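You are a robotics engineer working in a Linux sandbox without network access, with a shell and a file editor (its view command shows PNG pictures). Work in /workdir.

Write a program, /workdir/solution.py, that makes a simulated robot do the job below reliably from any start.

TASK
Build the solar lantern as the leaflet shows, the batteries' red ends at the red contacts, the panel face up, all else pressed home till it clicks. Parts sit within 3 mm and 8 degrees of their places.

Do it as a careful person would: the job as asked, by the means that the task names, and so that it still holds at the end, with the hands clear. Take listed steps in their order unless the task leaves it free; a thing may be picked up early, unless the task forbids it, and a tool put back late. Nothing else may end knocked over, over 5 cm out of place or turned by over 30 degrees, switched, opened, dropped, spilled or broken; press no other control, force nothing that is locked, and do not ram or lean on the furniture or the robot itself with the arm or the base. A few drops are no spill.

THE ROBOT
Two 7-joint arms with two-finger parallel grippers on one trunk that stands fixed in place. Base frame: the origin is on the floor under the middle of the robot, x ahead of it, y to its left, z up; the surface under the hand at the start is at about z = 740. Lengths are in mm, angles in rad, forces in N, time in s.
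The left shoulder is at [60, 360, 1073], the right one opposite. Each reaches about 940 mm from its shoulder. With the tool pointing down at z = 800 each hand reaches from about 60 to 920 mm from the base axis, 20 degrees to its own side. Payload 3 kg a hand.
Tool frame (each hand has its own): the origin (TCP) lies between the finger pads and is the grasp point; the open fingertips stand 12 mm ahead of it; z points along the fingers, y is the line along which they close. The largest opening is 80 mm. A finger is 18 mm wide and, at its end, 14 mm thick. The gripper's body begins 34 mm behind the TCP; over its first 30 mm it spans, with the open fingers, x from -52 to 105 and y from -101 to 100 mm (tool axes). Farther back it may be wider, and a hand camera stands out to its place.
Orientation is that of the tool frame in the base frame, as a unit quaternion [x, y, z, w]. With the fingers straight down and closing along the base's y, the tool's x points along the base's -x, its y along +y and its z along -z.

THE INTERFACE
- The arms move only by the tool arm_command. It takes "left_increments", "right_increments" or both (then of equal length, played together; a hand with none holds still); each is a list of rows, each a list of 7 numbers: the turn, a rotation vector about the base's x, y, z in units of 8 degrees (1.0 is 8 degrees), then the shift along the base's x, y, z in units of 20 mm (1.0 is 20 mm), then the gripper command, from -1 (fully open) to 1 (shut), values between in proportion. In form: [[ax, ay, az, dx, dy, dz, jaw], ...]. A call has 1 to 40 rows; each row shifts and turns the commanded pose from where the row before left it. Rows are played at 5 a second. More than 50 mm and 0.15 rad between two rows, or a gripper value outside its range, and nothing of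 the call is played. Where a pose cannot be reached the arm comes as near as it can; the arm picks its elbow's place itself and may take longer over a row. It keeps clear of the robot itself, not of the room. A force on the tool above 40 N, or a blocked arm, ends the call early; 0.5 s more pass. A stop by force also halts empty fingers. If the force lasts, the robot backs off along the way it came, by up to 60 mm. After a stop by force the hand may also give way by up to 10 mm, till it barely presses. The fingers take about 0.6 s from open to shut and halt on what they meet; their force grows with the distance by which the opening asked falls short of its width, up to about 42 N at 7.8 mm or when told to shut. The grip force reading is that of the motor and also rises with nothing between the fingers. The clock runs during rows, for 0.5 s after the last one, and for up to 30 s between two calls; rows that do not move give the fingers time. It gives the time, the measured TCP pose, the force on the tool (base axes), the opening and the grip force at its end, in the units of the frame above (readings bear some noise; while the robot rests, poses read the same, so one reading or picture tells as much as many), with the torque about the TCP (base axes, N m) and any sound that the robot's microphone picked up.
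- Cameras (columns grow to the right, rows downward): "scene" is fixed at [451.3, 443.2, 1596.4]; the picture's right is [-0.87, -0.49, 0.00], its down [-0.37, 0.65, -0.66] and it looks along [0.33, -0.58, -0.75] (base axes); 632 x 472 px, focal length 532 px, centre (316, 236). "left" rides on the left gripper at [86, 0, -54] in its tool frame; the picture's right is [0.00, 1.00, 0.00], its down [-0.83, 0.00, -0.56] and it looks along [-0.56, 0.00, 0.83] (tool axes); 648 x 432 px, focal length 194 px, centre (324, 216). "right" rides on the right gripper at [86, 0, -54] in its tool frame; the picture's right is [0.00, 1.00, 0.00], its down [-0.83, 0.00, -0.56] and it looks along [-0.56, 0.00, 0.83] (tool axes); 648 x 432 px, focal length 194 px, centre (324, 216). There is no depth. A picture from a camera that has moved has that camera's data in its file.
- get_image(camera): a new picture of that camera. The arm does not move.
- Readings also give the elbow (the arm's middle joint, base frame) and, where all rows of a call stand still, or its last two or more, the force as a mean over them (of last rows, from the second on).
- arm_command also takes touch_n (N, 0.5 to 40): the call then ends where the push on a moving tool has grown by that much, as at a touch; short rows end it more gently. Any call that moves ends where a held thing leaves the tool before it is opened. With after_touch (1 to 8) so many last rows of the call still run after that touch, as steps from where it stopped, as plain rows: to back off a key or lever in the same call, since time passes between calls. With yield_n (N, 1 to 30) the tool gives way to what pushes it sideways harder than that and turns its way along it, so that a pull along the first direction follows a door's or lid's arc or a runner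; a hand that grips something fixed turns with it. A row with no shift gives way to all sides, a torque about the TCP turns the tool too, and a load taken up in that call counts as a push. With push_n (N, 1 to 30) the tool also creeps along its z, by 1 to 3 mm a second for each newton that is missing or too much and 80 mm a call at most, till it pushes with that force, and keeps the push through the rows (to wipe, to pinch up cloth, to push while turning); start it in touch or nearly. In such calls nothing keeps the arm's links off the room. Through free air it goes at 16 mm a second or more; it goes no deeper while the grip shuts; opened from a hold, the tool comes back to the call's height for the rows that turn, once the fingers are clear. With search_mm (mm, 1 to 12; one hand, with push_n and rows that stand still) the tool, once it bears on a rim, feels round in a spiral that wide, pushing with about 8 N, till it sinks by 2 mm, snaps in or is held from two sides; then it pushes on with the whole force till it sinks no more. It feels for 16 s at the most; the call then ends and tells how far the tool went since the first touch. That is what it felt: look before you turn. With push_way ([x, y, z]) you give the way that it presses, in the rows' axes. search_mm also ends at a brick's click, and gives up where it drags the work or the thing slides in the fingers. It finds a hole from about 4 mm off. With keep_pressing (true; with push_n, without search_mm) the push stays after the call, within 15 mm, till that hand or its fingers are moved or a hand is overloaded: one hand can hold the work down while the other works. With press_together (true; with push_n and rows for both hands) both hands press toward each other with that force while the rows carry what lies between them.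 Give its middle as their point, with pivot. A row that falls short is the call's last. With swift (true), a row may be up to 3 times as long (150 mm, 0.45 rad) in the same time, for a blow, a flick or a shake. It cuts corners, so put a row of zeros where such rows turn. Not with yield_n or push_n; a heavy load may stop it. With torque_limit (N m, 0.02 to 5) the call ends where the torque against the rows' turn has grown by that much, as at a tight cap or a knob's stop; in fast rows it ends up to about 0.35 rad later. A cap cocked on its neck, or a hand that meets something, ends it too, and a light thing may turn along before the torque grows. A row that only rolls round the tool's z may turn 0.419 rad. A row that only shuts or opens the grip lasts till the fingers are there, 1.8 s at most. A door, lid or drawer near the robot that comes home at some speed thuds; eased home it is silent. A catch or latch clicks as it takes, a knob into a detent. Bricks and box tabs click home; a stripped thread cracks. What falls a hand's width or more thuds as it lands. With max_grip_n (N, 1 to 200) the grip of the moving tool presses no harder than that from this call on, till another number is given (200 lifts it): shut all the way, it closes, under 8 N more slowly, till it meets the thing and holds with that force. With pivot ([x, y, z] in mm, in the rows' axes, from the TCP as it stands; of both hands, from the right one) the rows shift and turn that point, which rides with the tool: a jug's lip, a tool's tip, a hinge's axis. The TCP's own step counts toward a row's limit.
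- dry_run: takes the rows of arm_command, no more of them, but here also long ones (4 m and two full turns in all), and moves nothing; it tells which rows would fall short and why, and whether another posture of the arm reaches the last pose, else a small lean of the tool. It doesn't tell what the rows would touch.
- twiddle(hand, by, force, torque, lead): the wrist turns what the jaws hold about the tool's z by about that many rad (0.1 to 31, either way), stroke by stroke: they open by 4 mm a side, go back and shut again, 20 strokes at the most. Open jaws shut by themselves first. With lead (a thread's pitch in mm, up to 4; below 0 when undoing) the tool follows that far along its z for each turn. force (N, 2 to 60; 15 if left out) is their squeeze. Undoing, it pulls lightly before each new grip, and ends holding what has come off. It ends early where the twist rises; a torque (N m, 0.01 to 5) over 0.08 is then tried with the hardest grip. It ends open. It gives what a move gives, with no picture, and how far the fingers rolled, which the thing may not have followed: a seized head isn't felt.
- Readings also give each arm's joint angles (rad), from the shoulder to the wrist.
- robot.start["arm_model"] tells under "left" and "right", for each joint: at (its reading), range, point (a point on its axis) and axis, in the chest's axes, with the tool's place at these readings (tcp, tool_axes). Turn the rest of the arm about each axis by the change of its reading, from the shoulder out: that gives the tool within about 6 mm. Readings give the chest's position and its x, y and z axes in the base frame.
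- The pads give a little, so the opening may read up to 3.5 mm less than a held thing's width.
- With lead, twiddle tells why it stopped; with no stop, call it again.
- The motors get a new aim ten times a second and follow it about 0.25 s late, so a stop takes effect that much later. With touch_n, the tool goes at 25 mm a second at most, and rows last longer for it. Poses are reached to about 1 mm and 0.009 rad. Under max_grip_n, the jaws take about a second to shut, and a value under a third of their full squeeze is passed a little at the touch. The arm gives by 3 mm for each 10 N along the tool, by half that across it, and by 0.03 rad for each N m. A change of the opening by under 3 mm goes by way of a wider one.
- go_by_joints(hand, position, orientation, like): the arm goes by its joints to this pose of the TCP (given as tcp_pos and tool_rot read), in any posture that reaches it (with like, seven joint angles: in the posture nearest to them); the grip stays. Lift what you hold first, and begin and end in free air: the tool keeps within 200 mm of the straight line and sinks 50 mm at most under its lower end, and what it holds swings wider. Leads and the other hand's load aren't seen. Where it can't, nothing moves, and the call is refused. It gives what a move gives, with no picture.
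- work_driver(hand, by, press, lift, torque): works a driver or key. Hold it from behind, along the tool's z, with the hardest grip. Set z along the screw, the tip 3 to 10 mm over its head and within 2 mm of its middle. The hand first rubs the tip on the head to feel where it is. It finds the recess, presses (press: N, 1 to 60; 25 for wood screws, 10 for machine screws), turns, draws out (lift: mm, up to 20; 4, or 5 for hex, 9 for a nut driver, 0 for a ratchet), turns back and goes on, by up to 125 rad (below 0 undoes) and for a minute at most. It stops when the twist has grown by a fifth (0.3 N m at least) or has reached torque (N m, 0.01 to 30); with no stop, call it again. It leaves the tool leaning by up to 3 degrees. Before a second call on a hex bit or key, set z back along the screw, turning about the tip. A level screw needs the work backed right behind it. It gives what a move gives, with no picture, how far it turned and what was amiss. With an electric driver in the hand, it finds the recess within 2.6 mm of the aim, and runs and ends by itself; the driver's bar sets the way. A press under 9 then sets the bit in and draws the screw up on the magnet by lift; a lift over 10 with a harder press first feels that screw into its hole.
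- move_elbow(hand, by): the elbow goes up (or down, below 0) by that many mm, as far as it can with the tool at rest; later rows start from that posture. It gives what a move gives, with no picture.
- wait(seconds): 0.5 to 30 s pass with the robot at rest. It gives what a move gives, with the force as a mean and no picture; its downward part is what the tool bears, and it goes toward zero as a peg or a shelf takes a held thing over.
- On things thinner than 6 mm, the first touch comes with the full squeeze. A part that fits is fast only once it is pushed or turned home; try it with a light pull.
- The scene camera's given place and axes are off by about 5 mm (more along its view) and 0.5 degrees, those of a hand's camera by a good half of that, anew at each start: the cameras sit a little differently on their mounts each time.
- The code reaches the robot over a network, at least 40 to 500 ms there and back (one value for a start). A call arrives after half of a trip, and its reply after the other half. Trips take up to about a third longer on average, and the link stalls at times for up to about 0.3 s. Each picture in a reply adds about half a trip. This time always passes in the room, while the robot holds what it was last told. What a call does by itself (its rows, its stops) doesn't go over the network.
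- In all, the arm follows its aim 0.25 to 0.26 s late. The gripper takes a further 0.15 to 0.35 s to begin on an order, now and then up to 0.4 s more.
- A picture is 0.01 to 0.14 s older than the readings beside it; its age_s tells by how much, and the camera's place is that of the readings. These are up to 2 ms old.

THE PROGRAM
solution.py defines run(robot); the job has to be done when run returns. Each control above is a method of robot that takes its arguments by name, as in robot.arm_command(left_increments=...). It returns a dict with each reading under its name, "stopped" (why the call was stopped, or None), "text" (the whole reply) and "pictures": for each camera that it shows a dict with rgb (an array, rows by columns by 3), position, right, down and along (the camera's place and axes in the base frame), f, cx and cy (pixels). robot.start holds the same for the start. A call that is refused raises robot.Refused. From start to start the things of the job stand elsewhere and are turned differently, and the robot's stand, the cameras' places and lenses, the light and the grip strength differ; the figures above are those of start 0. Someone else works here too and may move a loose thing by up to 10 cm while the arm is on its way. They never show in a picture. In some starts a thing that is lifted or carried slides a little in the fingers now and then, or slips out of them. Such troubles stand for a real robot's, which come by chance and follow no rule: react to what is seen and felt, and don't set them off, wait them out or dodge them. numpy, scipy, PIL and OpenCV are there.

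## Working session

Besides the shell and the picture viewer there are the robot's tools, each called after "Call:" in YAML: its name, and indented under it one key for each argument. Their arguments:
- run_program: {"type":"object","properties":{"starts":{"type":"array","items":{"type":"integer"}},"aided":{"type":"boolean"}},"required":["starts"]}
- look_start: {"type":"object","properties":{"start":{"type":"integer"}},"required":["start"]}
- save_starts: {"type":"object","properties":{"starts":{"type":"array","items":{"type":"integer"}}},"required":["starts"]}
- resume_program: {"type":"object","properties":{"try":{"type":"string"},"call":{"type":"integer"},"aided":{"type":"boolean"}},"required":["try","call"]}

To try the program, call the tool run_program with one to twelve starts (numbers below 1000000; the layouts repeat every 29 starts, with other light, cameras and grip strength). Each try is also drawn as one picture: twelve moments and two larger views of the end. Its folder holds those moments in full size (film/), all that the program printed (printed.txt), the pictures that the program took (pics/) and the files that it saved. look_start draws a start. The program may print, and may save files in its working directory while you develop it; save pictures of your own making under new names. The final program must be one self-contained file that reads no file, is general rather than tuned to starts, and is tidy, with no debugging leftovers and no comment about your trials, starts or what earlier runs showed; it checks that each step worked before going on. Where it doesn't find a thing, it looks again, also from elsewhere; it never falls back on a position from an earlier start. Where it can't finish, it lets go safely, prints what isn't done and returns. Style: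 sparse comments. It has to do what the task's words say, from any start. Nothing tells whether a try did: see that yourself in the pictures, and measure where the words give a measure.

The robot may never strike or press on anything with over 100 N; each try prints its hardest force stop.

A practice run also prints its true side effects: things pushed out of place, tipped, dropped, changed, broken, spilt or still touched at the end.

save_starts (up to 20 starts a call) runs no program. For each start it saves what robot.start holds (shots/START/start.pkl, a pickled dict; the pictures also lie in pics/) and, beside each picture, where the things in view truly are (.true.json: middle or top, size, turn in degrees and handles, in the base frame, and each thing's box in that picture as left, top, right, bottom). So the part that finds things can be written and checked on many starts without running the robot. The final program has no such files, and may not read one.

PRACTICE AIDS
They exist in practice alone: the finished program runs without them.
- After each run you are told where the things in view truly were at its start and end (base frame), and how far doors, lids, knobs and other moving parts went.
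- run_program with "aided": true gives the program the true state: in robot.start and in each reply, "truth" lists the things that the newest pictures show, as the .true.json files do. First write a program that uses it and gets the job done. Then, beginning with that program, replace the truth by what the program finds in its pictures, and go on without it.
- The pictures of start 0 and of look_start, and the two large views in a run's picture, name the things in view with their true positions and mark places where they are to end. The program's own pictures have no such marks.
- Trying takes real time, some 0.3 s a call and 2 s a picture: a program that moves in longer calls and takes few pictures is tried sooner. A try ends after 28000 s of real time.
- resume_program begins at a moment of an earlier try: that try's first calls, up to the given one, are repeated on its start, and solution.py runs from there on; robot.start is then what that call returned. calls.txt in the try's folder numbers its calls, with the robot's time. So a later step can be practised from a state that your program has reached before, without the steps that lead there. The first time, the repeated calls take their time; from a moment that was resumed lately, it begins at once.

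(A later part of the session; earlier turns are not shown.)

```bash
cd /workdir && cat src/c_vision.py
```

```text
# ---------------------------------------------------------------- seeing

MOUNT = pose((86, 0, -54), (0, -34.25, 0)) @ spin(90)
LAST_ROW = 358
FLAT = (20, 20, 0.01, 0.01, 0.01, 20)
STILL = np.zeros((1, 3))


def ramp(v, lo, hi):
    return np.clip((v - lo) / (hi - lo), 0, 1)


class Camera:
    """What is learnt of a hand's camera: the error of its mount and the table's tint in it."""

    def __init__(self):
        self.fix, self.offset, self.count, self.tint = np.eye(4), np.zeros(3), 0, None


class Picture:
    def __init__(self, camera, shot, tcp, robot):
        self.camera, self.robot, self.f = camera, robot, shot['f']
        self.centre = np.array([shot['cx'], shot['cy']]) - 0.5
        self.given = pose(shot['position'])
        axes = np.stack([shot['right'], shot['down'], shot['along']], 1)
        self.given[:3, :3] = Rotation.from_matrix(axes).as_matrix()
        camera.count += 1
        camera.offset += (tcp - (self.given @ inv(MOUNT))[:3, 3] - camera.offset) / camera.count
        self.image = cv2.GaussianBlur(shot['rgb'][:LAST_ROW, :, :3].astype(np.float32), (0, 0), 0.6)
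        self.size = np.array(self.image.shape[1::-1])
        self.maps = self.colour_maps()

    @property
    def T(self):
        T = self.given @ self.camera.fix
        T[:3, 3] += self.camera.offset
        return T

    @property
    def eye(self):
        return self.T[:3, 3]

    def project(self, points):
        q = apply(inv(self.T), points)
        return q[..., :2] / np.maximum(q[..., 2:], 1) * self.f + self.centre

    def rays(self, uv):
        return np.c_[(uv - self.centre) / self.f, np.ones(len(uv))] @ self.T[:3, :3].T

    def inside(self, uv, margin=0):
        return ((uv >= margin) & (uv <= self.size - 1 - margin)).all(-1)

    def colour_maps(self):
        """How far each pixel is of each colour, judged against the table's own colour."""
        log = np.log(self.image + 4)
        tone = np.stack([log[..., 0] - log[..., 1], log[..., 2] - log[..., 1]], -1)
        light = log.mean(2)
        x, y = np.mgrid[545:900:6, -520:320:6].reshape(2, -1)
        uv = self.project(np.c_[x, y, 0 * x + TABLE])
        u, v = np.round(uv[self.inside(uv)]).astype(int).T
        if self.camera.tint is None:
            self.camera.tint = np.median(tone[v, u], 0)
        tint, level = self.camera.tint, np.median(light)
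        for _ in range(3):
            wood = np.linalg.norm(tone[v, u] - tint, axis=1) < 0.04
            if wood.sum() > 50:
                tint, level = np.median(tone[v, u][wood], 0), np.median(light[v, u][wood])
        a, b = np.moveaxis(tone - tint, 2, 0)
        maps = np.zeros((ANY + 1,) + a.shape, np.float32)
        maps[GREEN] = ramp(-a, 0.13, 0.28) * ramp(-b, -0.14, -0.04)
        maps[GOLD] = ramp(-b, 0.1, 0.3) * ramp(a, -0.2, -0.05) * ramp(-b - a, -0.1, 0.05)
        maps[RED] = ramp(a, 0.15, 0.4) * (1 - maps[GOLD])
        maps[BLUE] = ramp(b, 0.2, 0.3) * ramp(-a, 0.06, 0.12)
        plain = 1 - maps.max(0)
        maps[DARK] = plain * ramp(level - light, 0.45, 0.8)
        maps[PALE] = plain * ramp(b, 0.035, 0.075) * ramp(light - level, -1.1, -0.7)
        maps[WOOD] = np.clip(1 - maps.sum(0), 0, 1)
        return maps

    def read(self, colours, points):
        uv = self.project(points)
        u, v = np.moveaxis(np.clip(np.round(uv), 0, self.size - 1).astype(int), -1, 0)
        return np.where(self.inside(uv), self.maps[colours, v, u], 0.4)

    def hidden(self, points, others):
        return (self.robot.grown(2) + others.grown(0.7)).cast(self.eye, points)[0] < 0.99


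def likeness(solids, key, pictures, others, shifts=STILL, count=800):
    """How well the colours agree with the solids at each shift, and how much of them is in view."""
    agree, area = np.zeros((ANY + 1, len(shifts))), np.zeros(ANY + 1)
    share = 0
    for pic in pictures:
        eye = pic.eye
        uv = pic.project(solids.grown(5).corners())
        lo, hi = np.maximum(uv.min(0), -250), np.minimum(uv.max(0), pic.size + 250)
        if (hi < np.maximum(lo + 2, 0)).any() or (lo > pic.size).any():
            continue
        step = max(1.0, np.sqrt((hi - lo).prod() / count))
        uv = np.mgrid[lo[0]:hi[0]:step, lo[1]:hi[1]:step].reshape(2, -1).T
        rays = pic.rays(uv)
        outer = solids.grown(5).cast(eye, eye + rays)[0]
        uv, rays, outer = (a[np.isfinite(outer)] for a in (uv, rays, outer))
        depth, colour = solids.cast(eye, eye + rays)
        colour[(colour == BLUE) & (unit(rays)[:, 2] > -0.35)] = ANY  # glass mirrors the room at a low angle
        skin = np.isfinite(depth)
        points = eye + rays * np.where(skin, depth, outer)[:, None]
        seen = pic.inside(uv) & ~pic.hidden(points, others)
        halo = seen & np.isinf(solids.grown(1).cast(eye, points)[0]) & ~np.isin(others.cast(eye, points)[1], (key, ANY))
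        share = max(share, (seen & skin).sum() / max(skin.sum(), 1))
        use = seen & skin & (colour != ANY) | halo
        values = pic.read(np.where(skin, colour, key)[use], points[use] + shifts[:, None])
        for c in np.unique(colour[use]):
            agree[c] += values[:, colour[use] == c].sum(1) * step ** 2
            area[c] += (colour[use] == c).sum() * step ** 2
    if not area[1:].any():
        return np.zeros(len(shifts)), 0
    mean = agree / np.maximum(area, 1e-9)[:, None]
    weight = np.sqrt(area[1:])
    return weight @ mean[1:] / weight.sum() * (1 - 0.8 * mean[WOOD]), share


def outline(solids, eye, step):
    """Points and directions along the solids' edges, and along the rods' sides as the eye sees them."""
    points, ways = [], []
    for T, half, is_rod in zip(solids.T, solids.half, solids.rod):
        if is_rod:
            a = np.linspace(0, 2 * np.pi, int(np.clip(2 * np.pi * half[0] / step, 8, 24)), endpoint=False)
            for end in (1, -1) if half[2] > 0.5 else (1,):
                points.append(apply(T, np.c_[np.cos(a), np.sin(a), 0 * a + end] * half))
                ways.append(np.c_[-np.sin(a), np.cos(a), 0 * a] @ T[:3, :3].T)
            o = (eye - T[:3, 3]) @ T[:3, :3]
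            a = np.arctan2(o[1], o[0]) + np.array([1, -1]) * np.arccos(min(1, half[0] / (np.hypot(*o[:2]) + 1e-9)))
            lines = [(2, np.c_[np.cos(a), np.sin(a), 0 * a])]
        else:
            lines = [(k, np.insert(SIGNS, k, 0, axis=1)) for k in range(3)]
        for k, starts in lines:
            along = np.linspace(-1, 1, int(min(2 * half[k] / step + 0.65, 30)) + 2)[1:-1]
            q = (starts[:, None] + along[:, None] * np.eye(3)[k]).reshape(-1, 3)
            points.append(apply(T, q * half))
            ways.append(np.tile(T[:3, k], (len(q), 1)))
    return np.concatenate(points), np.concatenate(ways)


def clear_edges(solids, pic, others):
    """The edge points that the picture should show plainly, their normals in it, and on which side the open air is."""
    eye = pic.eye
    points, ways = outline(solids, eye, 3.5 * np.linalg.norm(solids.T[0, :3, 3] - eye) / pic.f)
    uv = pic.project(points)
    keep = pic.inside(uv, 5) & (solids.grown(-0.04).cast(eye, points)[0] > 0.9995) & ~pic.hidden(points, others)
    points, ways, uv = points[keep], ways[keep], uv[keep]
    normals = unit(pic.project(points + 0.1 * ways) - uv)[:, ::-1] * (1, -1)
    depth = apply(inv(pic.T), points)[:, 2:]
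    (t1, c1), (t2, c2), (_, w1), (_, w2) = (
        solids.cast(eye, eye + pic.rays(uv + s * normals) * depth) for s in (0.8, -0.8, 3.5, -3.5))
    crease = (np.abs(1 / t1 + 1 / t2 - 2) > 0.4 / pic.f) & (w1 == c1) & (w2 == c2) & (c1 != WOOD)
    keep = (c1 != c2) | crease
    return points[keep], uv[keep], normals[keep], (1.0 * np.isinf(t1) - np.isinf(t2))[keep]


def find_edges(pic, uv, normals, radius):
    """The offset along each normal to a strong edge near by, and that edge's strength."""
    s = np.arange(-radius - 1, radius + 1.01, 0.25)
    profile = 0
    for side in (-0.7, 0, 0.7):
        q = uv[:, None] + s[:, None] * normals[:, None] + side * (normals[:, None, ::-1] * (1, -1))
        profile = profile + cv2.remap(pic.image, q.astype(np.float32), None, cv2.INTER_CUBIC) / 3
    slope, s = np.linalg.norm(profile[:, 4:] - profile[:, :-4], axis=2), s[2:-2]
    peak = np.zeros(slope.shape, bool)
    peak[:, 1:-1] = (slope[:, 1:-1] >= slope[:, 2:]) & (slope[:, 1:-1] > slope[:, :-2])
    i = np.clip((slope * peak * np.exp(-0.5 * (s / radius) ** 2)).argmax(1), 1, len(s) - 2)
    k = np.arange(len(uv))
    a, b, c = slope[k, i - 1], slope[k, i], slope[k, i + 1]
    return s[i] + 0.25 * np.clip(0.5 * (a - c) / (a - 2 * b + c - 1e-9), -1, 1), b * peak[k, i]


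def fit(things, pictures, others, spread=FLAT, frame=None, camera=None, radii=(4, 2.5, 1.5, 1.5), leeway=1e-3):
    """Moves the things (and corrects the camera, if given) till their edges match the pictures.

    spread tells how far a thing may shift and turn along the frame's axes and about its origin.
    With leeway it may seem a little fatter or nearer in each picture, so that depth comes from crossing views.
    """
    n = 6 * len(things)
    prior = 1 / np.r_[np.tile(spread, len(things)), (3, 3, 3, 0.6, 0.6, 0.6) if camera else np.full(6, 1e-3),
                      leeway * np.tile((0.5, 0.03), len(pictures))] ** 2
    gone = np.zeros(len(prior))
    if camera:
        gone[n:n + 6] = np.r_[camera.fix[:3, 3], turn_between(np.eye(4), camera.fix)]
    axes = np.eye(3) if frame is None else frame[:3, :3]
    for radius in radii:
        pivots = [t.middle() if frame is None else frame[:3, 3] for t in things]
        rows, offsets = [np.zeros((0, len(prior)))], [np.zeros(0)]
        for (k, thing), (j, pic) in itertools.product(enumerate(things), enumerate(pictures)):
            screens = join(t.solids() for t in things if t is not thing) + others
            points, uv, normals, air = clear_edges(thing.solids(), pic, screens)
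            if not len(points):
                continue
            offset, strength = find_edges(pic, uv, normals, radius)
            q = apply(inv(pic.T), points)
            g = np.c_[normals, -(normals * q[:, :2]).sum(1) / q[:, 2]] * pic.f / q[:, 2:]
            way = g @ pic.T[:3, :3].T
            J = np.zeros((len(q), len(prior)))
            J[:, 6 * k:6 * k + 6] = np.c_[way @ axes, np.radians(np.cross(points - pivots[k], way) @ axes)]
            J[:, n:n + 6] = -np.c_[g, np.radians(np.cross(q, g))]
            J[:, n + 6 + 2 * j:n + 8 + 2 * j] = np.c_[air, way @ (thing.middle() - pic.eye)]
            rows.append(J[strength > 6])
            offsets.append(offset[strength > 6])
        J, offset, step = np.vstack(rows), np.concatenate(offsets), np.zeros(len(prior))
        for scale in (radius, radius / 2, radius / 3, radius / 4, radius / 4):
            weighted = J.T / (1 + ((offset - J @ step) / scale) ** 2)
            step = np.linalg.solve(weighted @ J + np.diag(prior), weighted @ offset - prior * gone)
        gone[:n + 6] += step[:n + 6]
        for thing, pivot, x in zip(things, pivots, step[:n].reshape(-1, 6)):
            thing.put(shifted(turned(thing.T, axes @ x[3:], pivot), axes @ x[:3]))
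        if camera:
            camera.fix = camera.fix @ pose(step[n:n + 3], step[n + 3:n + 6])


def edges_met(solids, pictures, others):
    """The share of the edges that the pictures show where they should be."""
    met = []
    for pic in pictures:
        _, uv, normals, _ = clear_edges(solids, pic, others)
        if len(uv):
            offset, strength = find_edges(pic, uv, normals, 1.5)
            met += list((np.abs(offset) < 0.8) & (strength > 6))
    return sum(met) / max(len(met), 12)


def square(reach, step):
    g = np.arange(-round(reach / step), round(reach / step) + 1) * step
    return np.array([(x, y, 0.0) for x in g for y in g])


def cube(reach, step):
    return np.concatenate([square(reach, step) + dz * UP for dz in np.unique(square(reach, step))])


def best_near(thing, guesses, pictures, others, shifts, rays=800):
    """The likeness and pose of the best match among the guesses and their shifts."""
    best, solids = (0, guesses[0]), thing.solids(np.eye(4))
    for guess in guesses:
        score, share = likeness(solids.moved(guess), thing.kind.key, pictures, others, shifts, rays)
        score = score * min(1, share / 0.5) - 1e-4 * np.linalg.norm(shifts, axis=1)
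        if score.max() > best[0]:
            best = (score.max(), shifted(guess, shifts[score.argmax()]))
    return best


def settle(thing, pictures, others, reach=8, spread=FLAT):
    """Fits a thing that is about where it is thought to be; returns how sure the match is."""
    yaws = (0, -4, 4, -8, 8) if thing.kind.period or thing.T[2, 2] < 0.5 else (0,)
    guesses = [turned(thing.T, yaw * UP, thing.middle()) for yaw in yaws]
    thing.put(best_near(thing, guesses, pictures, others, square(reach, reach / 5))[1])
    fit([thing], pictures, others, spread)
    score, share = likeness(thing.solids(), thing.kind.key, pictures, others)
    return score[0] * min(1, share / 0.3) * min(1, 0.4 + edges_met(thing.solids(), pictures, others))


def sureness(thing, pictures, others):
    """How well a thing's colours and edges agree with the pictures; each that shows enough of it counts alike."""
    solids = thing.solids()
    scores, shares = zip(*(likeness(solids, thing.kind.key, [pic], others) for pic in pictures))
    scores = [(score[0] + edges_met(solids, [pic], others)) / 2 for score, pic in zip(scores, pictures)]
    return np.average(scores, weights=np.minimum(shares, 0.3) + 1e-6)


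def in_fingers(part, holder, width, pictures, others):
    """Fits a held part, which may have slid or swung between the pads; returns how sure the match is."""
    axes, before, rough = holder[:3, :3], part.T, []
    pads = box(DARK, 9, width / 2, (-6, 12)).moved(holder)
    coarse, fine = (square(*size)[:, (0, 2, 1)] @ axes.T for size in ((14, 14), (7, 1.75)))
    for swing, slide in itertools.product(np.arange(-30, 31, 3 if part.kind is POST else 7.5), coarse):
        T = shifted(turned(before, swing * axes[:, 1], holder[:3, 3]), slide)
        solids = part.solids(T)
        score = sum(likeness(solids, part.kind.key, [pic], others, fine, 250)[0] for pic in pictures)
        T = shifted(T, fine[score.argmax()])
        rough.append((score.max() * (part.solids(T).gap(pads) < 1), T))
    best = (-1, before)
    for T in [before] + [T for _, T in sorted(rough, key=lambda r: -r[0])[:5]]:
        part.put(T)
        for _ in range(1 if T is before else 2):
            fit([part], pictures, others, (1.5, 0.7, 1.5, 0.4, 2, 0.4), holder, leeway=1)
        sure = sureness(part, pictures, others) + 0.04 * (T is before)
        if sure > best[0] and (T is before or part.solids().gap(pads) < 0):
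            best = (sure, part.T)
    part.put(best[1])
    return best[0]


def on_table(points):
    return (np.abs(points[..., :2] - (790, -100)) < (270, 520)).all(-1)


def seeds(colour, height, pictures, others, cell=50):
    """Places where unexplained pixels of a colour lie, each with the picture that shows most of them."""
    found = {}
    for pic in pictures:
        v, u = np.nonzero(pic.maps[colour, ::2, ::2] > 0.5)
        rays = pic.rays(2.0 * np.c_[u, v])
        rays = rays[rays[:, 2] < -0.25]
        points = pic.eye + rays * ((height - pic.eye[2]) / rays[:, 2:])
        points = points[on_table(points)]
        t, behind = others.grown(4).cast(pic.eye, points)
        points = points[(t > 0.95) & ~np.isin(behind, (colour, ANY)) & np.isinf(pic.robot.grown(3).cast(pic.eye, points)[0])]
        cells, counts = np.unique(np.round(points[:, :2] / cell).astype(int), axis=0, return_counts=True)
        for c, count in zip(map(tuple, cells), counts):
            if count >= 3 and count > found.get(c, (0,))[0]:
                found[c] = (count, pic)
    return [(np.array(c) * cell, pic) for c, (_, pic) in found.items()]


def hunt(thing, lies, pictures, others, reach=np.inf):
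    """Looks within reach of its old place for a thing that lies in one of the given ways; returns how sure the find is."""
    rough, old = [], thing.middle()
    for T in lies:
        period = thing.kind.period if T[2, 2] > 0.5 else 360
        solids = thing.solids(T)
        spot = solids.T[solids.colour == thing.kind.hint, :3, 3].mean(0)
        for place, pic in seeds(thing.kind.hint, spot[2], pictures, others):
            if np.linalg.norm(place - old[:2]) > reach + 90:
                continue
            guesses = [pose(np.r_[place, spot[2]], yaw * UP) @ shifted(T, -spot) for yaw in range(0, period or 1, 15)]
            rough.append(best_near(thing, guesses, [pic], NOTHING, square(35, 7), 300) + (pic,))
    best, tried = (0, thing.T), []
    for score, T, pic in sorted(rough, key=lambda r: -r[0]):
        if len(tried) == 6 or score < 0.2:
            break
        if any(np.abs(T - other)[:3].max() < 0.1 for other in tried) or thing.solids(T).gap(others) < -12:
            continue
        tried.append(T)
        thing.put(T)
        settle(thing, [pic], others)
        sure = settle(thing, pictures, others, reach=4)
        if sure > best[0] and thing.solids().gap(others) > -4 and np.linalg.norm(thing.middle() - old) < reach:
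            best = (sure, thing.T)
    thing.put(best[1])
    return best[0]


def strays(kind, pictures, others):
    """Places in space where the pictures agree on a part's colours, unexplained by known things; the likeliest first."""
    points = np.mgrid[520:1040:5, -600:420:5, TABLE + 2:TABLE + 160:5].reshape(3, -1).T
    votes, colours = np.zeros(len(points)), np.setdiff1d(kind.solids.colour, ANY)
    for pic in pictures:
        uv = np.mgrid[0:pic.size[0]:2, 0:pic.size[1]:2].reshape(2, -1).T
        rays, known = pic.rays(uv), others.grown(1) + pic.robot.grown(3)
        depth, colour = map(np.concatenate, zip(*(known.cast(pic.eye, pic.eye + r) for r in np.array_split(rays, 60))))
        table = (rays[:, 2] < 0) & on_table(pic.eye + rays * (TABLE - pic.eye[2]) / (rays[:, 2:] + 1e-9))
        vote = np.full(len(uv), -0.7)
        for c in colours:
            shown = cv2.dilate(pic.maps[c], np.ones((3, 3)))[uv[:, 1], uv[:, 0]] > 0.5
            expected = np.isin(colour, (c, ANY)) | ~table & np.isinf(depth)
            expected = cv2.dilate(expected.reshape((pic.size + 1) // 2).astype(np.uint8), np.ones((3, 3))).ravel()
            vote[shown] = np.maximum(vote, (1 - expected) * (1 if c == kind.hint else 0.7))[shown]
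        q, away = pic.project(points), apply(inv(pic.T), points)[:, 2]
        seen = np.nonzero(pic.inside(q, 1) & (away > 20))[0]
        pixel = (np.round(q[seen] / 2) @ ((pic.size[1] + 1) // 2, 1)).astype(int)
        votes[seen] += vote[pixel] * (away[seen] < depth[pixel] + 3)
    points, votes, places = points[votes > 1.2], votes[votes > 1.2] ** 3, []
    size = np.linalg.norm(np.ptp(kind.solids.corners(), axis=0)) / 2
    while len(points) and len(places) < 3:
        tops = points[np.argsort(-votes)[:2000:max(1, min(len(points), 2000) // 100)]]
        near = np.linalg.norm(tops[:, None] - points, axis=2) < size
        near = near[(near @ votes).argmax()]
        places.append(np.average(points[near], axis=0, weights=votes[near]))
        far = np.linalg.norm(points - places[-1], axis=1) > size + 10
        points, votes = points[far & ~near], votes[far & ~near]
    return places


def attitudes(kind):
    """Turns all round, about 15 degrees apart, without those that look alike."""
    rolls = range(0, 90, 15) if kind.period in (90, 180) else [0]
    for lean in range(0, 91 if kind is POST else 181, 15):
        for yaw in np.linspace(0, 360, max(1, round(24 * np.sin(np.radians(lean)))), endpoint=False):
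            T = spin(yaw) @ pose(turn=(0, lean, 0))
            yield from [T @ inv(ON_SIDE)] if kind is BATTERY else (T @ spin(roll) for roll in rolls)


def tumbled(part, place, guesses, pictures, others):
    """Finds how a part lies about a place, in any attitude or as guessed; returns how sure the find is."""
    def room(T):
        gap = min(part.solids(T).gap(others, 10), part.solids(T).lowest() - TABLE)
        nested = T[2, 2] > 0.9 and any(distance(T, guess) < 20 for guess in guesses)
        return max(gap, 0) if nested else gap

    middle = inv(pose(apply(inv(part.T), part.middle())))
    turns = [np.zeros(3), *np.eye(3), *-np.eye(3)]
    poses = [pose(place) @ T @ middle for T in attitudes(part.kind)]
    ranked = [best_near(part, [T], pictures, others, cube(18, 6), 120) for T in poses]
    for count, size in ((40, 9), (20, 6), (12, 4), (8, 2)):
        ranked.sort(key=lambda r: 0.4 * ramp(-room(r[1]), size / 2, size / 2 + 12) - r[0])
        ranked = [best_near(part, [turned(T, size * turn, (T @ inv(middle))[:3, 3]) for turn in turns], pictures, others,
                            cube(size, size / 2), 300) for _, T in ranked[:count]]
    best = (0, part.T)
    for T in guesses + [T for _, T in ranked]:
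        part.put(T)
        for _ in range(2):
            fit([part], pictures, others, (3, 3, 3, 4, 4, 4), leeway=0.5)
        sure = sureness(part, pictures, others) - 0.3 * ramp(room(part.T), 2, 8) - 0.6 * ramp(-room(part.T), 2, 8)
        if sure > best[0]:
            best = (sure, part.T)
    part.put(best[1])
    return best[0]


def read_lines(panel, pictures):
    """Turns the panel's pose by a quarter if the bright lines on its face run the other way."""
    grid, contrast = square(17, 0.5) + 3 * UP, np.zeros(2)
    for pic in pictures:
        face = cv2.remap(pic.image.mean(2), pic.project(apply(panel.T, grid)).astype(np.float32).reshape(69, 69, 2),
                         None, cv2.INTER_LINEAR)
        contrast += [np.median(np.abs(np.diff(np.median(face, axis)))) for axis in (0, 1)]
    if contrast[0] > contrast[1]:
        panel.put(panel.T @ spin(90))


def taper(end, pictures):
    """Over what length a post's colour fades out at one end, as seen from the side: longer at its pointed top."""
    along, across = np.mgrid[-5:14:0.5, -7:7.1:0.5][..., None]
    lengths, weights = [3.0], [1e-9]
    for pic in pictures:
        ray = end[:3, 3] - pic.eye
        side = np.cross(end[:3, 2], unit(ray))
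        uv = pic.project(end[:3, 3] + along * end[:3, 2] + across * unit(side))
        if pic.inside(uv).all():
            _, green, blue = cv2.split(cv2.remap(pic.image, uv.astype(np.float32), None, cv2.INTER_CUBIC))
            yellow = (green - blue) / (green + 4)
            width = np.maximum(yellow - np.median(yellow[:3]), 0).sum(1)
            width /= width[-8:].mean() + 1e-9
            lengths.append((ramp(width, 0.1, 0.3) * ramp(-width, -0.9, -0.7)).sum() / 2)
            weights.append((side @ side) ** 3 / (ray @ ray) * (width[-8:].min() > 0.5))
    return np.average(lengths, weights=weights)


def read_point(post, guesses, pictures):
    """Turns the post's pose end for end if its point is at the other end."""
    axis = post.T[:3, 2]
    known = [G[:3, 2] @ axis for G in guesses
             if abs(G[:3, 2] @ axis) > 0.9 and np.linalg.norm(apply(G, 59 * UP) - post.middle()) < 30]
    if known[0] < 0 if known else taper(post.T, pictures) > taper(post.T @ OTHER_END, pictures):
        post.put(post.T @ OTHER_END)


def find_leaflet(pictures):
    """The leaflet stands at the back and faces the robot; its lower border shows against the table."""
    def wood(T, inset, shifts):
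        border = ([(x, 0, inset) for x in range(-195, 196, 26)]
                  + [(side * (210 - inset), 0, z) for side in (1, -1) for z in range(20, 100, 10)])
        return sum(pic.read(WOOD, apply(T @ EASEL, border) + shifts[:, None]).sum(1) for pic in pictures)

    best = pose((950, -80, TABLE), (0, 0, -90))
    for reach, step, turn in ((240, 16, 30), (20, 4, 5), (5, 1, 1)):
        shifts, inset = square(reach, step), max(step, 3)
        guesses = [best @ spin(yaw) for yaw in np.linspace(-turn, turn, 13)]
        scores = np.array([wood(T, -inset, shifts) - wood(T, inset, shifts) for T in guesses])
        i, j = np.unravel_index(scores.argmax(), scores.shape)
        best = shifted(guesses[i], shifts[j])
    return Thing(LEAFLET, best)
```

```bash
cd /workdir && cat src/d_arm.py src/e_plan.py
```

```text
# ---------------------------------------------------------------- the arms

SHOULDER = {'left': np.array([60.0, 360, 1073]), 'right': np.array([60.0, -360, 1073])}
MID_TWIST = {'left': -45, 'right': 45}
PARK = {'left': (430, 420, 1010), 'right': (430, -480, 1010)}
ELBOW_UP = [0, -0.45, 0, 2.7, 0, 0.9, 0]


def tool(p, yaw=0, lean=0):
    return pose(p, yaw * UP) @ pose(turn=(0, -lean, 0)) @ DOWN


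def tilt(T):
    return np.degrees(np.arccos(np.clip(-T[..., 2, 2], -1, 1)))


def heading(T):
    return np.degrees(np.arctan2(-T[..., 1, 0] - T[..., 0, 1], T[..., 1, 1] - T[..., 0, 0]))


def twist(hand, T):
    """The way from the shoulder to the tool, and the wrist's turn from the middle of its range."""
    out = T[..., :3, 3] - SHOULDER[hand]
    middle = np.degrees(np.arctan2(out[..., 1], out[..., 0])) + MID_TWIST[hand]
    return middle, wrap(heading(T) - middle)


def stretch(hand, T):
    """The distance from the shoulder to the wrist."""
    z = T[..., :3, 2]
    v = T[..., :3, 3] - 207 * z - SHOULDER[hand]
    along = (v * z).sum(-1)
    return np.hypot(along, np.linalg.norm(v - along[..., None] * z, axis=-1) - 88)


def strain(hand, T):
    """A cost of holding the tool so; inf where the arm cannot."""
    lean, reach, turn = tilt(T), stretch(hand, T), np.abs(twist(hand, T)[1])
    outward = (T[..., :2, 2] * unit((T[..., :3, 3] - SHOULDER[hand])[..., :2])).sum(-1) > 0.25
    cost = (lean / 20) ** 2 + lean / 30 + 3 * ramp(reach, 665, 712) ** 2 + 2 * ramp(turn, 100, 150) ** 2
    cost = cost + 3 * ramp(-reach, -380, -300) ** 2
    return np.where((lean < np.where(outward, 92, 56)) & (reach > 300) & (reach < 712) & (turn < 150), cost, np.inf)


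def forearm(T, elbow):
    """Roughly the room that an arm takes between its wrist and its elbow."""
    wrist = apply(T, (0, 0, -207))
    return join(box(PALE, 55, 55, 55).moved(pose(wrist + k * (elbow - wrist))) for k in (0, 0.2, 0.4, 0.6))


def between(hand, A, B, step, ease=False):
    """Poses from A to B along a line, with the wrist going the way round that it can."""
    a, b = sum(twist(hand, A)), sum(twist(hand, B))
    if abs(wrap(b - a)) < 20:
        b = a + wrap(b - a)
    start = spin(-a) @ A
    swing = turn_between(start, spin(-b) @ B)
    size = max(distance(A, B) / step, (abs(b - a) + np.linalg.norm(swing)) / 7.4)
    s = np.linspace(0, 1, int(np.ceil(size * (1.55 if ease else 1) + 1e-6)) + 1)[1:]
    poses = []
    for k in (s * s * (3 - 2 * s) if ease else s):
        poses.append(spin(a + k * (b - a)) @ pose(turn=k * swing) @ start)
        poses[-1][:3, 3] = A[:3, 3] + k * (B[:3, 3] - A[:3, 3])
    return poses


class Link:
    """The robot, its newest readings, and how often a joint was heard to snap shut or pop open."""

    def __init__(self, robot):
        self.robot, self.state, self.snaps, self.pops = robot, dict(robot.start), 0, 0

    def call(self, control, **arguments):
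        try:
            reply = getattr(self.robot, control)(**arguments)
        except self.robot.Refused as refusal:
            raise Trouble(f'{control} was refused: {refusal}') from refusal
        heard = str(reply.get('heard'))
        self.snaps += heard.count('snap') + heard.count('click')
        self.pops += heard.count('pop')
        if control != 'dry_run':
            self.state.update(reply)
        return reply


class Arm:
    def __init__(self, link, hand):
        self.link, self.hand, self.state = link, hand, link.state
        self.camera, self.aim, self.doubt = Camera(), self.T, 1.0
        self.opening = min(80.0, self.width)
        self.held = self.grasp = self.bite = None

    @property
    def T(self):
        T = pose(self.state[self.hand + '_tcp_pos'])
        T[:3, :3] = Rotation.from_quat(self.state[self.hand + '_tool_rot']).as_matrix()
        return T

    @property
    def width(self):
        return self.state[self.hand + '_grip_width']

    def solids(self):
        return gripper(self.width).moved(self.T)

    def rows(self, poses):
        steps = [np.r_[turn_between(A, B) / 8, (B - A)[:3, 3] / 20, 1 - self.opening / 40]
                 for A, B in zip([self.aim] + poses, poses)]
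        return {self.hand + '_increments': np.array(steps).tolist()}

    def play(self, poses, **options):
        """Goes through the poses; returns why it stopped early, if it did."""
        for i in range(0, len(poses), 40):
            reply = self.link.call('arm_command', **self.rows(poses[i:i + 40]), **options)
            self.aim = poses[i:i + 40][-1]
            if reply['stopped'] or 'push_n' in options:
                self.aim, self.doubt = self.T, 3.0
            if self.held:
                self.held.put(self.T @ inv(self.grasp))
            if reply['stopped']:
                return reply['stopped']
        return None

    def route(self, goals, step, ease=True):
        return [T for A, B in zip([self.aim] + goals, goals) for T in between(self.hand, A, B, step, ease)]

    def reaches(self, goals, fault='fall short'):
        poses = self.route(goals, 90, ease=False)
        poses = poses[::-int(np.ceil(len(poses) / 40))][::-1]
        return fault not in self.link.call('dry_run', **self.rows(poses))['text']

    def move(self, *goals, step=42):
        """Moves through free air and comes to rest."""
        stopped = self.play(self.route(list(goals), step))
        self.check_grip()
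        if stopped:
            raise Trouble(f'the {self.hand} arm was stopped: {stopped}')
        if distance(self.T, self.aim) > 2.5:
            self.play([self.aim] * 2)
            self.doubt += 3.0 * (distance(self.T, self.aim) > 2.5)
        # The arm comes to rest a little beside its aim, at random; the aim is known from the mean.
        gain = self.doubt / (self.doubt + 0.3)
        self.aim, self.doubt = shifted(self.aim, gain * (self.T - self.aim)[:3, 3]), self.doubt * (1 - gain) + 0.01
        if distance(self.T, goals[-1]) > 25:
            raise Trouble(f'the {self.hand} arm fell short')

    def folded(self, limit=1.2):
        """Whether the elbow or the forearm has swung far round."""
        return np.abs(self.state[self.hand + '_joint angles'])[[2, 4]].max() > limit

    def unfold(self, T):
        """Goes by the joints to a pose in free air, with the elbow up."""
        self.link.call('go_by_joints', hand=self.hand, position=T[:3, 3].tolist(),
                       orientation=Rotation.from_matrix(T[:3, :3]).as_quat().tolist(), like=ELBOW_UP)
        self.aim, self.doubt = self.T, 3.0

    def feel(self, length, force, step, way=-UP):
        """Goes along the way by length, or till it touches; returns whether it did."""
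        return bool(self.play(self.route([shifted(self.aim, length * way)], step, ease=False), touch_n=force))

    def coax(self, most, way=-UP):
        """Touches ever harder till a joint snaps: a steady push would pop the joints below it."""
        snaps = self.link.snaps
        for force in (2, 2, 2.5, 2.5, 3, 3, 3, 3.5, 3.5, 4, 4, 4.5, 5, 6, 7, 8):
            if force > most or self.link.snaps > snaps or not self.feel(8, force, 0.5, way):
                break

    def push(self, force, rows):
        self.play([self.aim] * rows, push_n=force, yield_n=2, push_way=[0, 0, -1])

    def jaws(self, opening, **options):
        self.opening = opening
        return self.play([self.aim], **options)

    def lost(self):
        return self.width < max(2, self.bite - 5)

    def check_grip(self):
        if self.held and self.lost():
            raise Trouble(f'the {self.held.kind.name} slipped out')


# ---------------------------------------------------------------- planning

HOVER = 70


def grips(kind):
    """Tool poses in a part's own frame from all round, with a cost and the part's width for each."""
    def turns(width):
        if kind is BATTERY:
            return (0, 180) if width == kind.width else (90, 270)
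        return range(0, 360, 15 if kind.round_grip and width == kind.width else 90)

    swings = np.array([tool((0, 0, 0), 0, lean) for lean in range(-180, 180, 5)])
    bites = [(spin(yaw) @ pose((x, 0, height)) @ swings @ pose((0, 0, -depth)), 0.4 * i + 13 * (x != 0 or width != kind.width), width)
             for i, (height, depth, x, width) in enumerate(kind.bites) for yaw in turns(width)]
    poses, costs, widths = zip(*bites)
    return np.concatenate(poses), np.repeat(costs, len(swings)), np.repeat(widths, len(swings))


def burden(hand, T):
    """The strain of a tool pose and of one well over it; inf where the hand would meet the table."""
    low = (T[..., 2, :3] @ PALM[:4].corners().T).min(-1) + T[..., 2, 3]
    return np.where(low > TABLE + 8, strain(hand, T) + strain(hand, raised(T, HOVER)) / 4, np.inf)


def alike(kind, T):
    """All poses in which a part looks as it does in T."""
    return [T @ spin(yaw) for yaw in range(0, 360, kind.period or 15)]


def backed(T, length):
    """The tool drawn back upwards, along the faces of its pads."""
    return shifted(T, length * unit(UP - T[2, 1] * T[:3, 1]))


def crowding(T, opening, others, own):
    """A cost of going down to a tool pose; inf where the hand would touch something."""
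    hand = gripper(opening)
    fingers, palm = (join(part.moved(backed(T, dz)) for dz in (0, 15, 35, HOVER)) for part in (hand[:4], hand[4:]))
    tips = min(fingers.gap(others + own, 8), fingers.lowest() - TABLE)
    rest = min(palm.gap(others, 25), palm.gap(own, 25) + 3, palm.lowest() - TABLE - 3)
    if tips < 0.6 or rest < 5:
        return np.inf
    return 1 / tips + 15 / rest


def taking(T, width, part, others):
    """The cost of taking a part at a tool pose, and the opening for it."""
    if gripper(width - 2)[:4].moved(T).gap(others, 1) < 0.3:
        return np.inf, 0
    return min((crowding(T, opening, others, part.solids()) + extra, opening)
               for opening, extra in ((min(80, width + part.kind.wide), 0), (width + 6, 2)))


class Plan:
    def __init__(self, cost, arm, part, grasp, width, opening, goal):
        self.cost, self.arm, self.part, self.grasp, self.goal = cost, arm, part, grasp, goal
        self.width, self.opening, self.seat, self.origin = width, opening, None, part.T


def hover(goal, others):
    """How high over its goal a part is clear of all that stands round it."""
    near = others[np.linalg.norm(others.T[:, :2, 3] - goal[:2, 3], axis=1) < 130]
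    return max(50, near.highest() + 24 - goal[2, 3]) if len(near.T) else 50


def plans(arm, part, goals, others):
    """Ways for an arm to bring a part to one of the goals, the best first."""
    kind, hand, goals = part.kind, arm.hand, np.array(goals)
    grasps, costs, widths = grips(kind)
    picks = part.T @ grasps
    costs = costs + burden(hand, picks) + 8 * np.abs(picks[:, 2, 1])
    keep = np.isfinite(costs) & (np.abs(picks[:, 2, 1]) < 0.75) & (picks[:, 2, 3] > TABLE + 5)
    grasps, picks, costs, widths = grasps[keep], picks[keep], costs[keep], widths[keep]
    places = goals[None] @ grasps[:, None]
    costs = (costs[:, None] + burden(hand, places) + strain(hand, raised(places, hover(goals[0], others))) / 100
             + np.abs(twist(hand, places)[1] - twist(hand, picks)[1][:, None]) / 300
             + (ramp(picks[:, 0, 0], 0, 1)[:, None] + ramp(places[..., 0, 0], 0, 1)) / 3)
    found, at_pick, at_place = [], {}, {}
    for i, j in zip(*np.unravel_index(np.argsort(costs, axis=None), costs.shape)):
        if np.isinf(costs[i, j]) or len(found) >= 4 and costs[i, j] + 1.4 > found[3].cost:
            break
        if i not in at_pick:
            at_pick[i] = taking(picks[i], widths[i], part, others)
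        if np.isinf(at_pick[i][0]):
            continue
        spot = tuple(np.round(places[i, j], 2).ravel() + 0.0)
        if spot not in at_place:
            opening = widths[i] + (2 if kind is BATTERY else kind.narrow + 2)
            at_place[spot] = crowding(places[i, j], opening, others, part.solids(goals[j]))
        cost = costs[i, j] + at_pick[i][0] + at_place[spot]
        if np.isfinite(cost):
            found.append(Plan(cost, arm, part, grasps[i], widths[i], at_pick[i][1], goals[j]))
            found.sort(key=lambda plan: plan.cost)
    return found[:4]


def thumbings(arms, part, others):
    """Arms, openings, poses and ways for pressing on a seated part from above or aslant; the best first."""
    rated, kind = [], part.kind
    styles, yaws = [(kind.top, range(-30, 31, 15), 0, -UP)], range(0, 360, 45) if kind is BATTERY else [0]
    if kind.flank:
        styles.append((kind.flank, (-50, -55, -60, -65), 9, unit(np.array([-1.0, 0, -1]))))
    for ((opening, x, z), leans, edge, way), G in itertools.product(styles, alike(kind, part.T)):
        hand = gripper(opening)
        for T in (G @ tool((x, 0, z), yaw, lean) @ pose((-edge, 0, -12)) for yaw in yaws for lean in leans):
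            room = min(min(hand.moved(T @ pose((0, 0, -back))).gap(others, 12) for back in (2, 20, 40, HOVER)),
                       hand[4:].moved(T).gap(others + part.solids(), 12), hand.moved(T).lowest() - TABLE)
            rated += [(strain(arm.hand, T) + 8 / room + distance(arm.T, T) / 100 + np.linalg.norm(turn_between(arm.T, T)) / 200,
                       arm, opening, T, G[:3, :3] @ way) for arm in arms if room > 0.3]
    return [r[1:] for r in sorted(rated, key=lambda r: r[0]) if np.isfinite(r[0])]


def pulls(part, others):
    """Slides that take a part farther into the open and into easy reach; the best first."""
    tall = others[others.T[:, 2, 3] > TABLE + 35]

    def plight(pull):
        solids, end = part.solids(shifted(part.T, pull)), part.middle() + pull
        far = min(stretch(hand, tool(end)) for hand in HANDS)
        return max(0, far - 660) + max(0, 620 - end[0]) - solids.gap(tall, 110) - solids.gap(others, 25)

    rated, now = [], plight(np.zeros(3))
    for yaw, length in itertools.product(range(0, 360, 15), (35, 70, 110)):
        pull = length * spin(yaw)[:3, 0]
        gaps = [part.solids(shifted(part.T, k * pull)).gap(others, 3) for k in np.linspace(0, 1, length // 7 + 1)]
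        if min(gaps) > min(gaps[0], 2) - 2 and plight(pull) < now - 8:
            rated.append((plight(pull), len(rated), pull))
    return [pull for _, _, pull in sorted(rated)]


def rakings(arms, part, others):
    """Yields arms, poses and pulls for raking a part out with the shut fingertips, and whether from behind or on top."""
    solids, hand = part.solids(), gripper(0)
    half = np.ptp(part.kind.solids.corners(), axis=0) / 2
    spots = [part.middle()] + [part.middle() + k * half[i] * part.T[:3, i] for k in (0.45, -0.45, 0.85, -0.85)
                               for i in range(3) if half[i] > 15 and abs(part.T[2, i]) < 0.5]
    floor = max(TABLE, solids.lowest()) + max(1, half.min() - 5)
    turns = [tool((0, 0, 0), yaw, lean) @ pose((0, 0, -12)) for yaw in range(0, 360, 15) for lean in (0, 15, -15, 30, -30, 45)]
    turns = np.array([raised(T, -hand[:4].moved(T).lowest()) for T in turns])
    choices = itertools.product(enumerate(pulls(part, others)), enumerate(spots), (True, False))
    for (_, pull), (_, spot), behind in sorted(choices, key=lambda c: c[0][0] + 2 * c[1][0] - 8 * c[2]):
        tips = [np.r_[(spot - back * unit(pull))[:2], floor] for back in (20, 30, 42, 56, 72) * behind]
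        tips = [tip for tip in tips if rod(DARK, 15, (0, 40)).moved(pose(tip)).gap(solids) > 0]
        if behind and not tips:
            continue
        poses = shifted(turns, tips[0] if behind else np.r_[spot[:2], floor])
        costs = np.array([strain(arm.hand, poses) + strain(arm.hand, shifted(poses, pull)) for arm in arms])
        for i in np.argsort(costs.min(0))[:np.isfinite(costs.min(0)).sum()]:
            T = poses[i]
            path = T, shifted(T, pull / 2), shifted(T, pull), raised(T, 30), raised(T, HOVER)
            if all(PALM.moved(G).gap(others, 7) > 6 and hand[:4].moved(G).gap(others, 2) > 1 for G in path) and (
                    PALM.moved(T).lowest() > TABLE + 6 and PALM.moved(T).gap(solids) > 6):
                yield arms[costs[:, i].argmin()], T, pull, behind
                break


def detour(A, B):
    """A pose in easy reach between two others, where the wrist can turn while the tool hangs upright."""
    return tool((600, (A + B)[1, 3] / 2, max(A[2, 3], B[2, 3])), heading(max(A, B, key=tilt)))


def passage(arm, goal, others, floor=0):
    """The lowest clear way to a tool pose: up, across and down."""
    body = gripper(max(arm.width, arm.opening))
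    if arm.held:
        body = body + arm.held.solids(inv(arm.grasp))
    start = arm.aim
    lifts = sorted(itertools.product((0, 25, 50, 80, 120, 170), repeat=2), key=lambda pair: 1.2 * pair[0] + pair[1])
    steep = max(tilt(start), tilt(goal)) > 60
    for roundabout, margin, (up, down) in itertools.product((steep, not steep), (22, 12, 4), lifts):
        A, B = raised(start, max(up, floor - start[2, 3])), raised(goal, max(down, floor - goal[2, 3]))
        via = [detour(A, B)] if roundabout else []
        poses = [T for first, last in zip([A] + via, via + [B]) for T in between(arm.hand, first, last, 14)]
        if (stretch(arm.hand, np.array(poses)) < 716).all() and all(
                body.moved(T).gap(others, margin) >= margin and body.moved(T).lowest() > TABLE + margin for T in poses):
            return [A] * int(distance(A, start) > 0) + via + [B] * int(distance(B, goal) > 0) + [goal]
    return []


def viewpoints(hand, place, others):
    """A few poses from which a hand's camera sees a place from different sides."""
    rated, body = [], gripper(80)
    points = place + np.array([(x, y, 6) for x, y, _ in square(15, 15)])
    for yaw, away, height, lean in itertools.product(range(-180, 180, 15), (0, 60, 120, 200), (890, 925, 970), (0, 20, 40)):
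        T = tool(apply(pose((*place[:2], height), yaw * UP), (-away, 0, 0)), yaw, lean)
        camera = T @ MOUNT
        view = unit(place - camera[:3, 3])
        cost = strain(hand, T) / 6 + np.linalg.norm(place - camera[:3, 3]) / 100 + 3 * ramp(view[2], -0.65, -0.3)
        if np.isfinite(cost) and view @ camera[:3, 2] > 0.85 and body.moved(T).gap(others, 45) >= 45:
            rated.append((cost + 4 * (others.cast(camera[:3, 3], points)[0] < 0.95).mean(), view, T))
    chosen = []
    while rated and len(chosen) < 4:
        chosen.append(min(rated, key=lambda r: r[0] + sum(3 * ramp(r[1] @ c[1], 0.5, 1) ** 2 for c in chosen)))
        rated = [r for r in rated if r[1] @ chosen[-1][1] < 0.97]
    return sorted((T for _, _, T in chosen), key=lambda T: twist(hand, T)[1])


def lookouts(hand, part, holder, width, drop, screens, others):
    """Poses from which a hand's camera sees a held part from the side, now and lower by drop; the best first."""
    low, body, rated = part.middle() - drop * UP, gripper(80), []
    points = outline(part.solids(), part.middle() + 300 * holder[:3, 1], 8)[0]
    grip = gripper(width).moved(holder)
    for yaw, away, height, lean in itertools.product(range(-120, 121, 15), (160, 200, 250, 310), (865, 900, 945), (20, 40)):
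        T = tool(apply(pose((*low[:2], height), yaw * UP), (-away, 0, 0)), yaw, lean)
        eye = apply(T, MOUNT[:3, 3])
        view = unit(low - eye)
        cost = (strain(hand, T) / 6 + np.linalg.norm(low - eye) / 100 + 4 * (1 - abs(view @ holder[:3, 1]))
                + ramp(view[2], -0.15, 0))
        if np.isfinite(cost) and unit(part.middle() - eye) @ T[:3, 2] > 0.45 and body.moved(T).gap(others, 20) >= 20:
            hidden = [((screens + grip.moved(down)).cast(eye, apply(down, points))[0] < 0.99).mean()
                      for down in (np.eye(4), pose(-drop * UP))]
            rated.append((cost + 3 * sum(hidden), len(rated), T))
    spread = []
    for _, _, T in sorted(rated):
        if all(distance(T, other) > 55 for other in spread):
            spread.append(T)
    return spread
```

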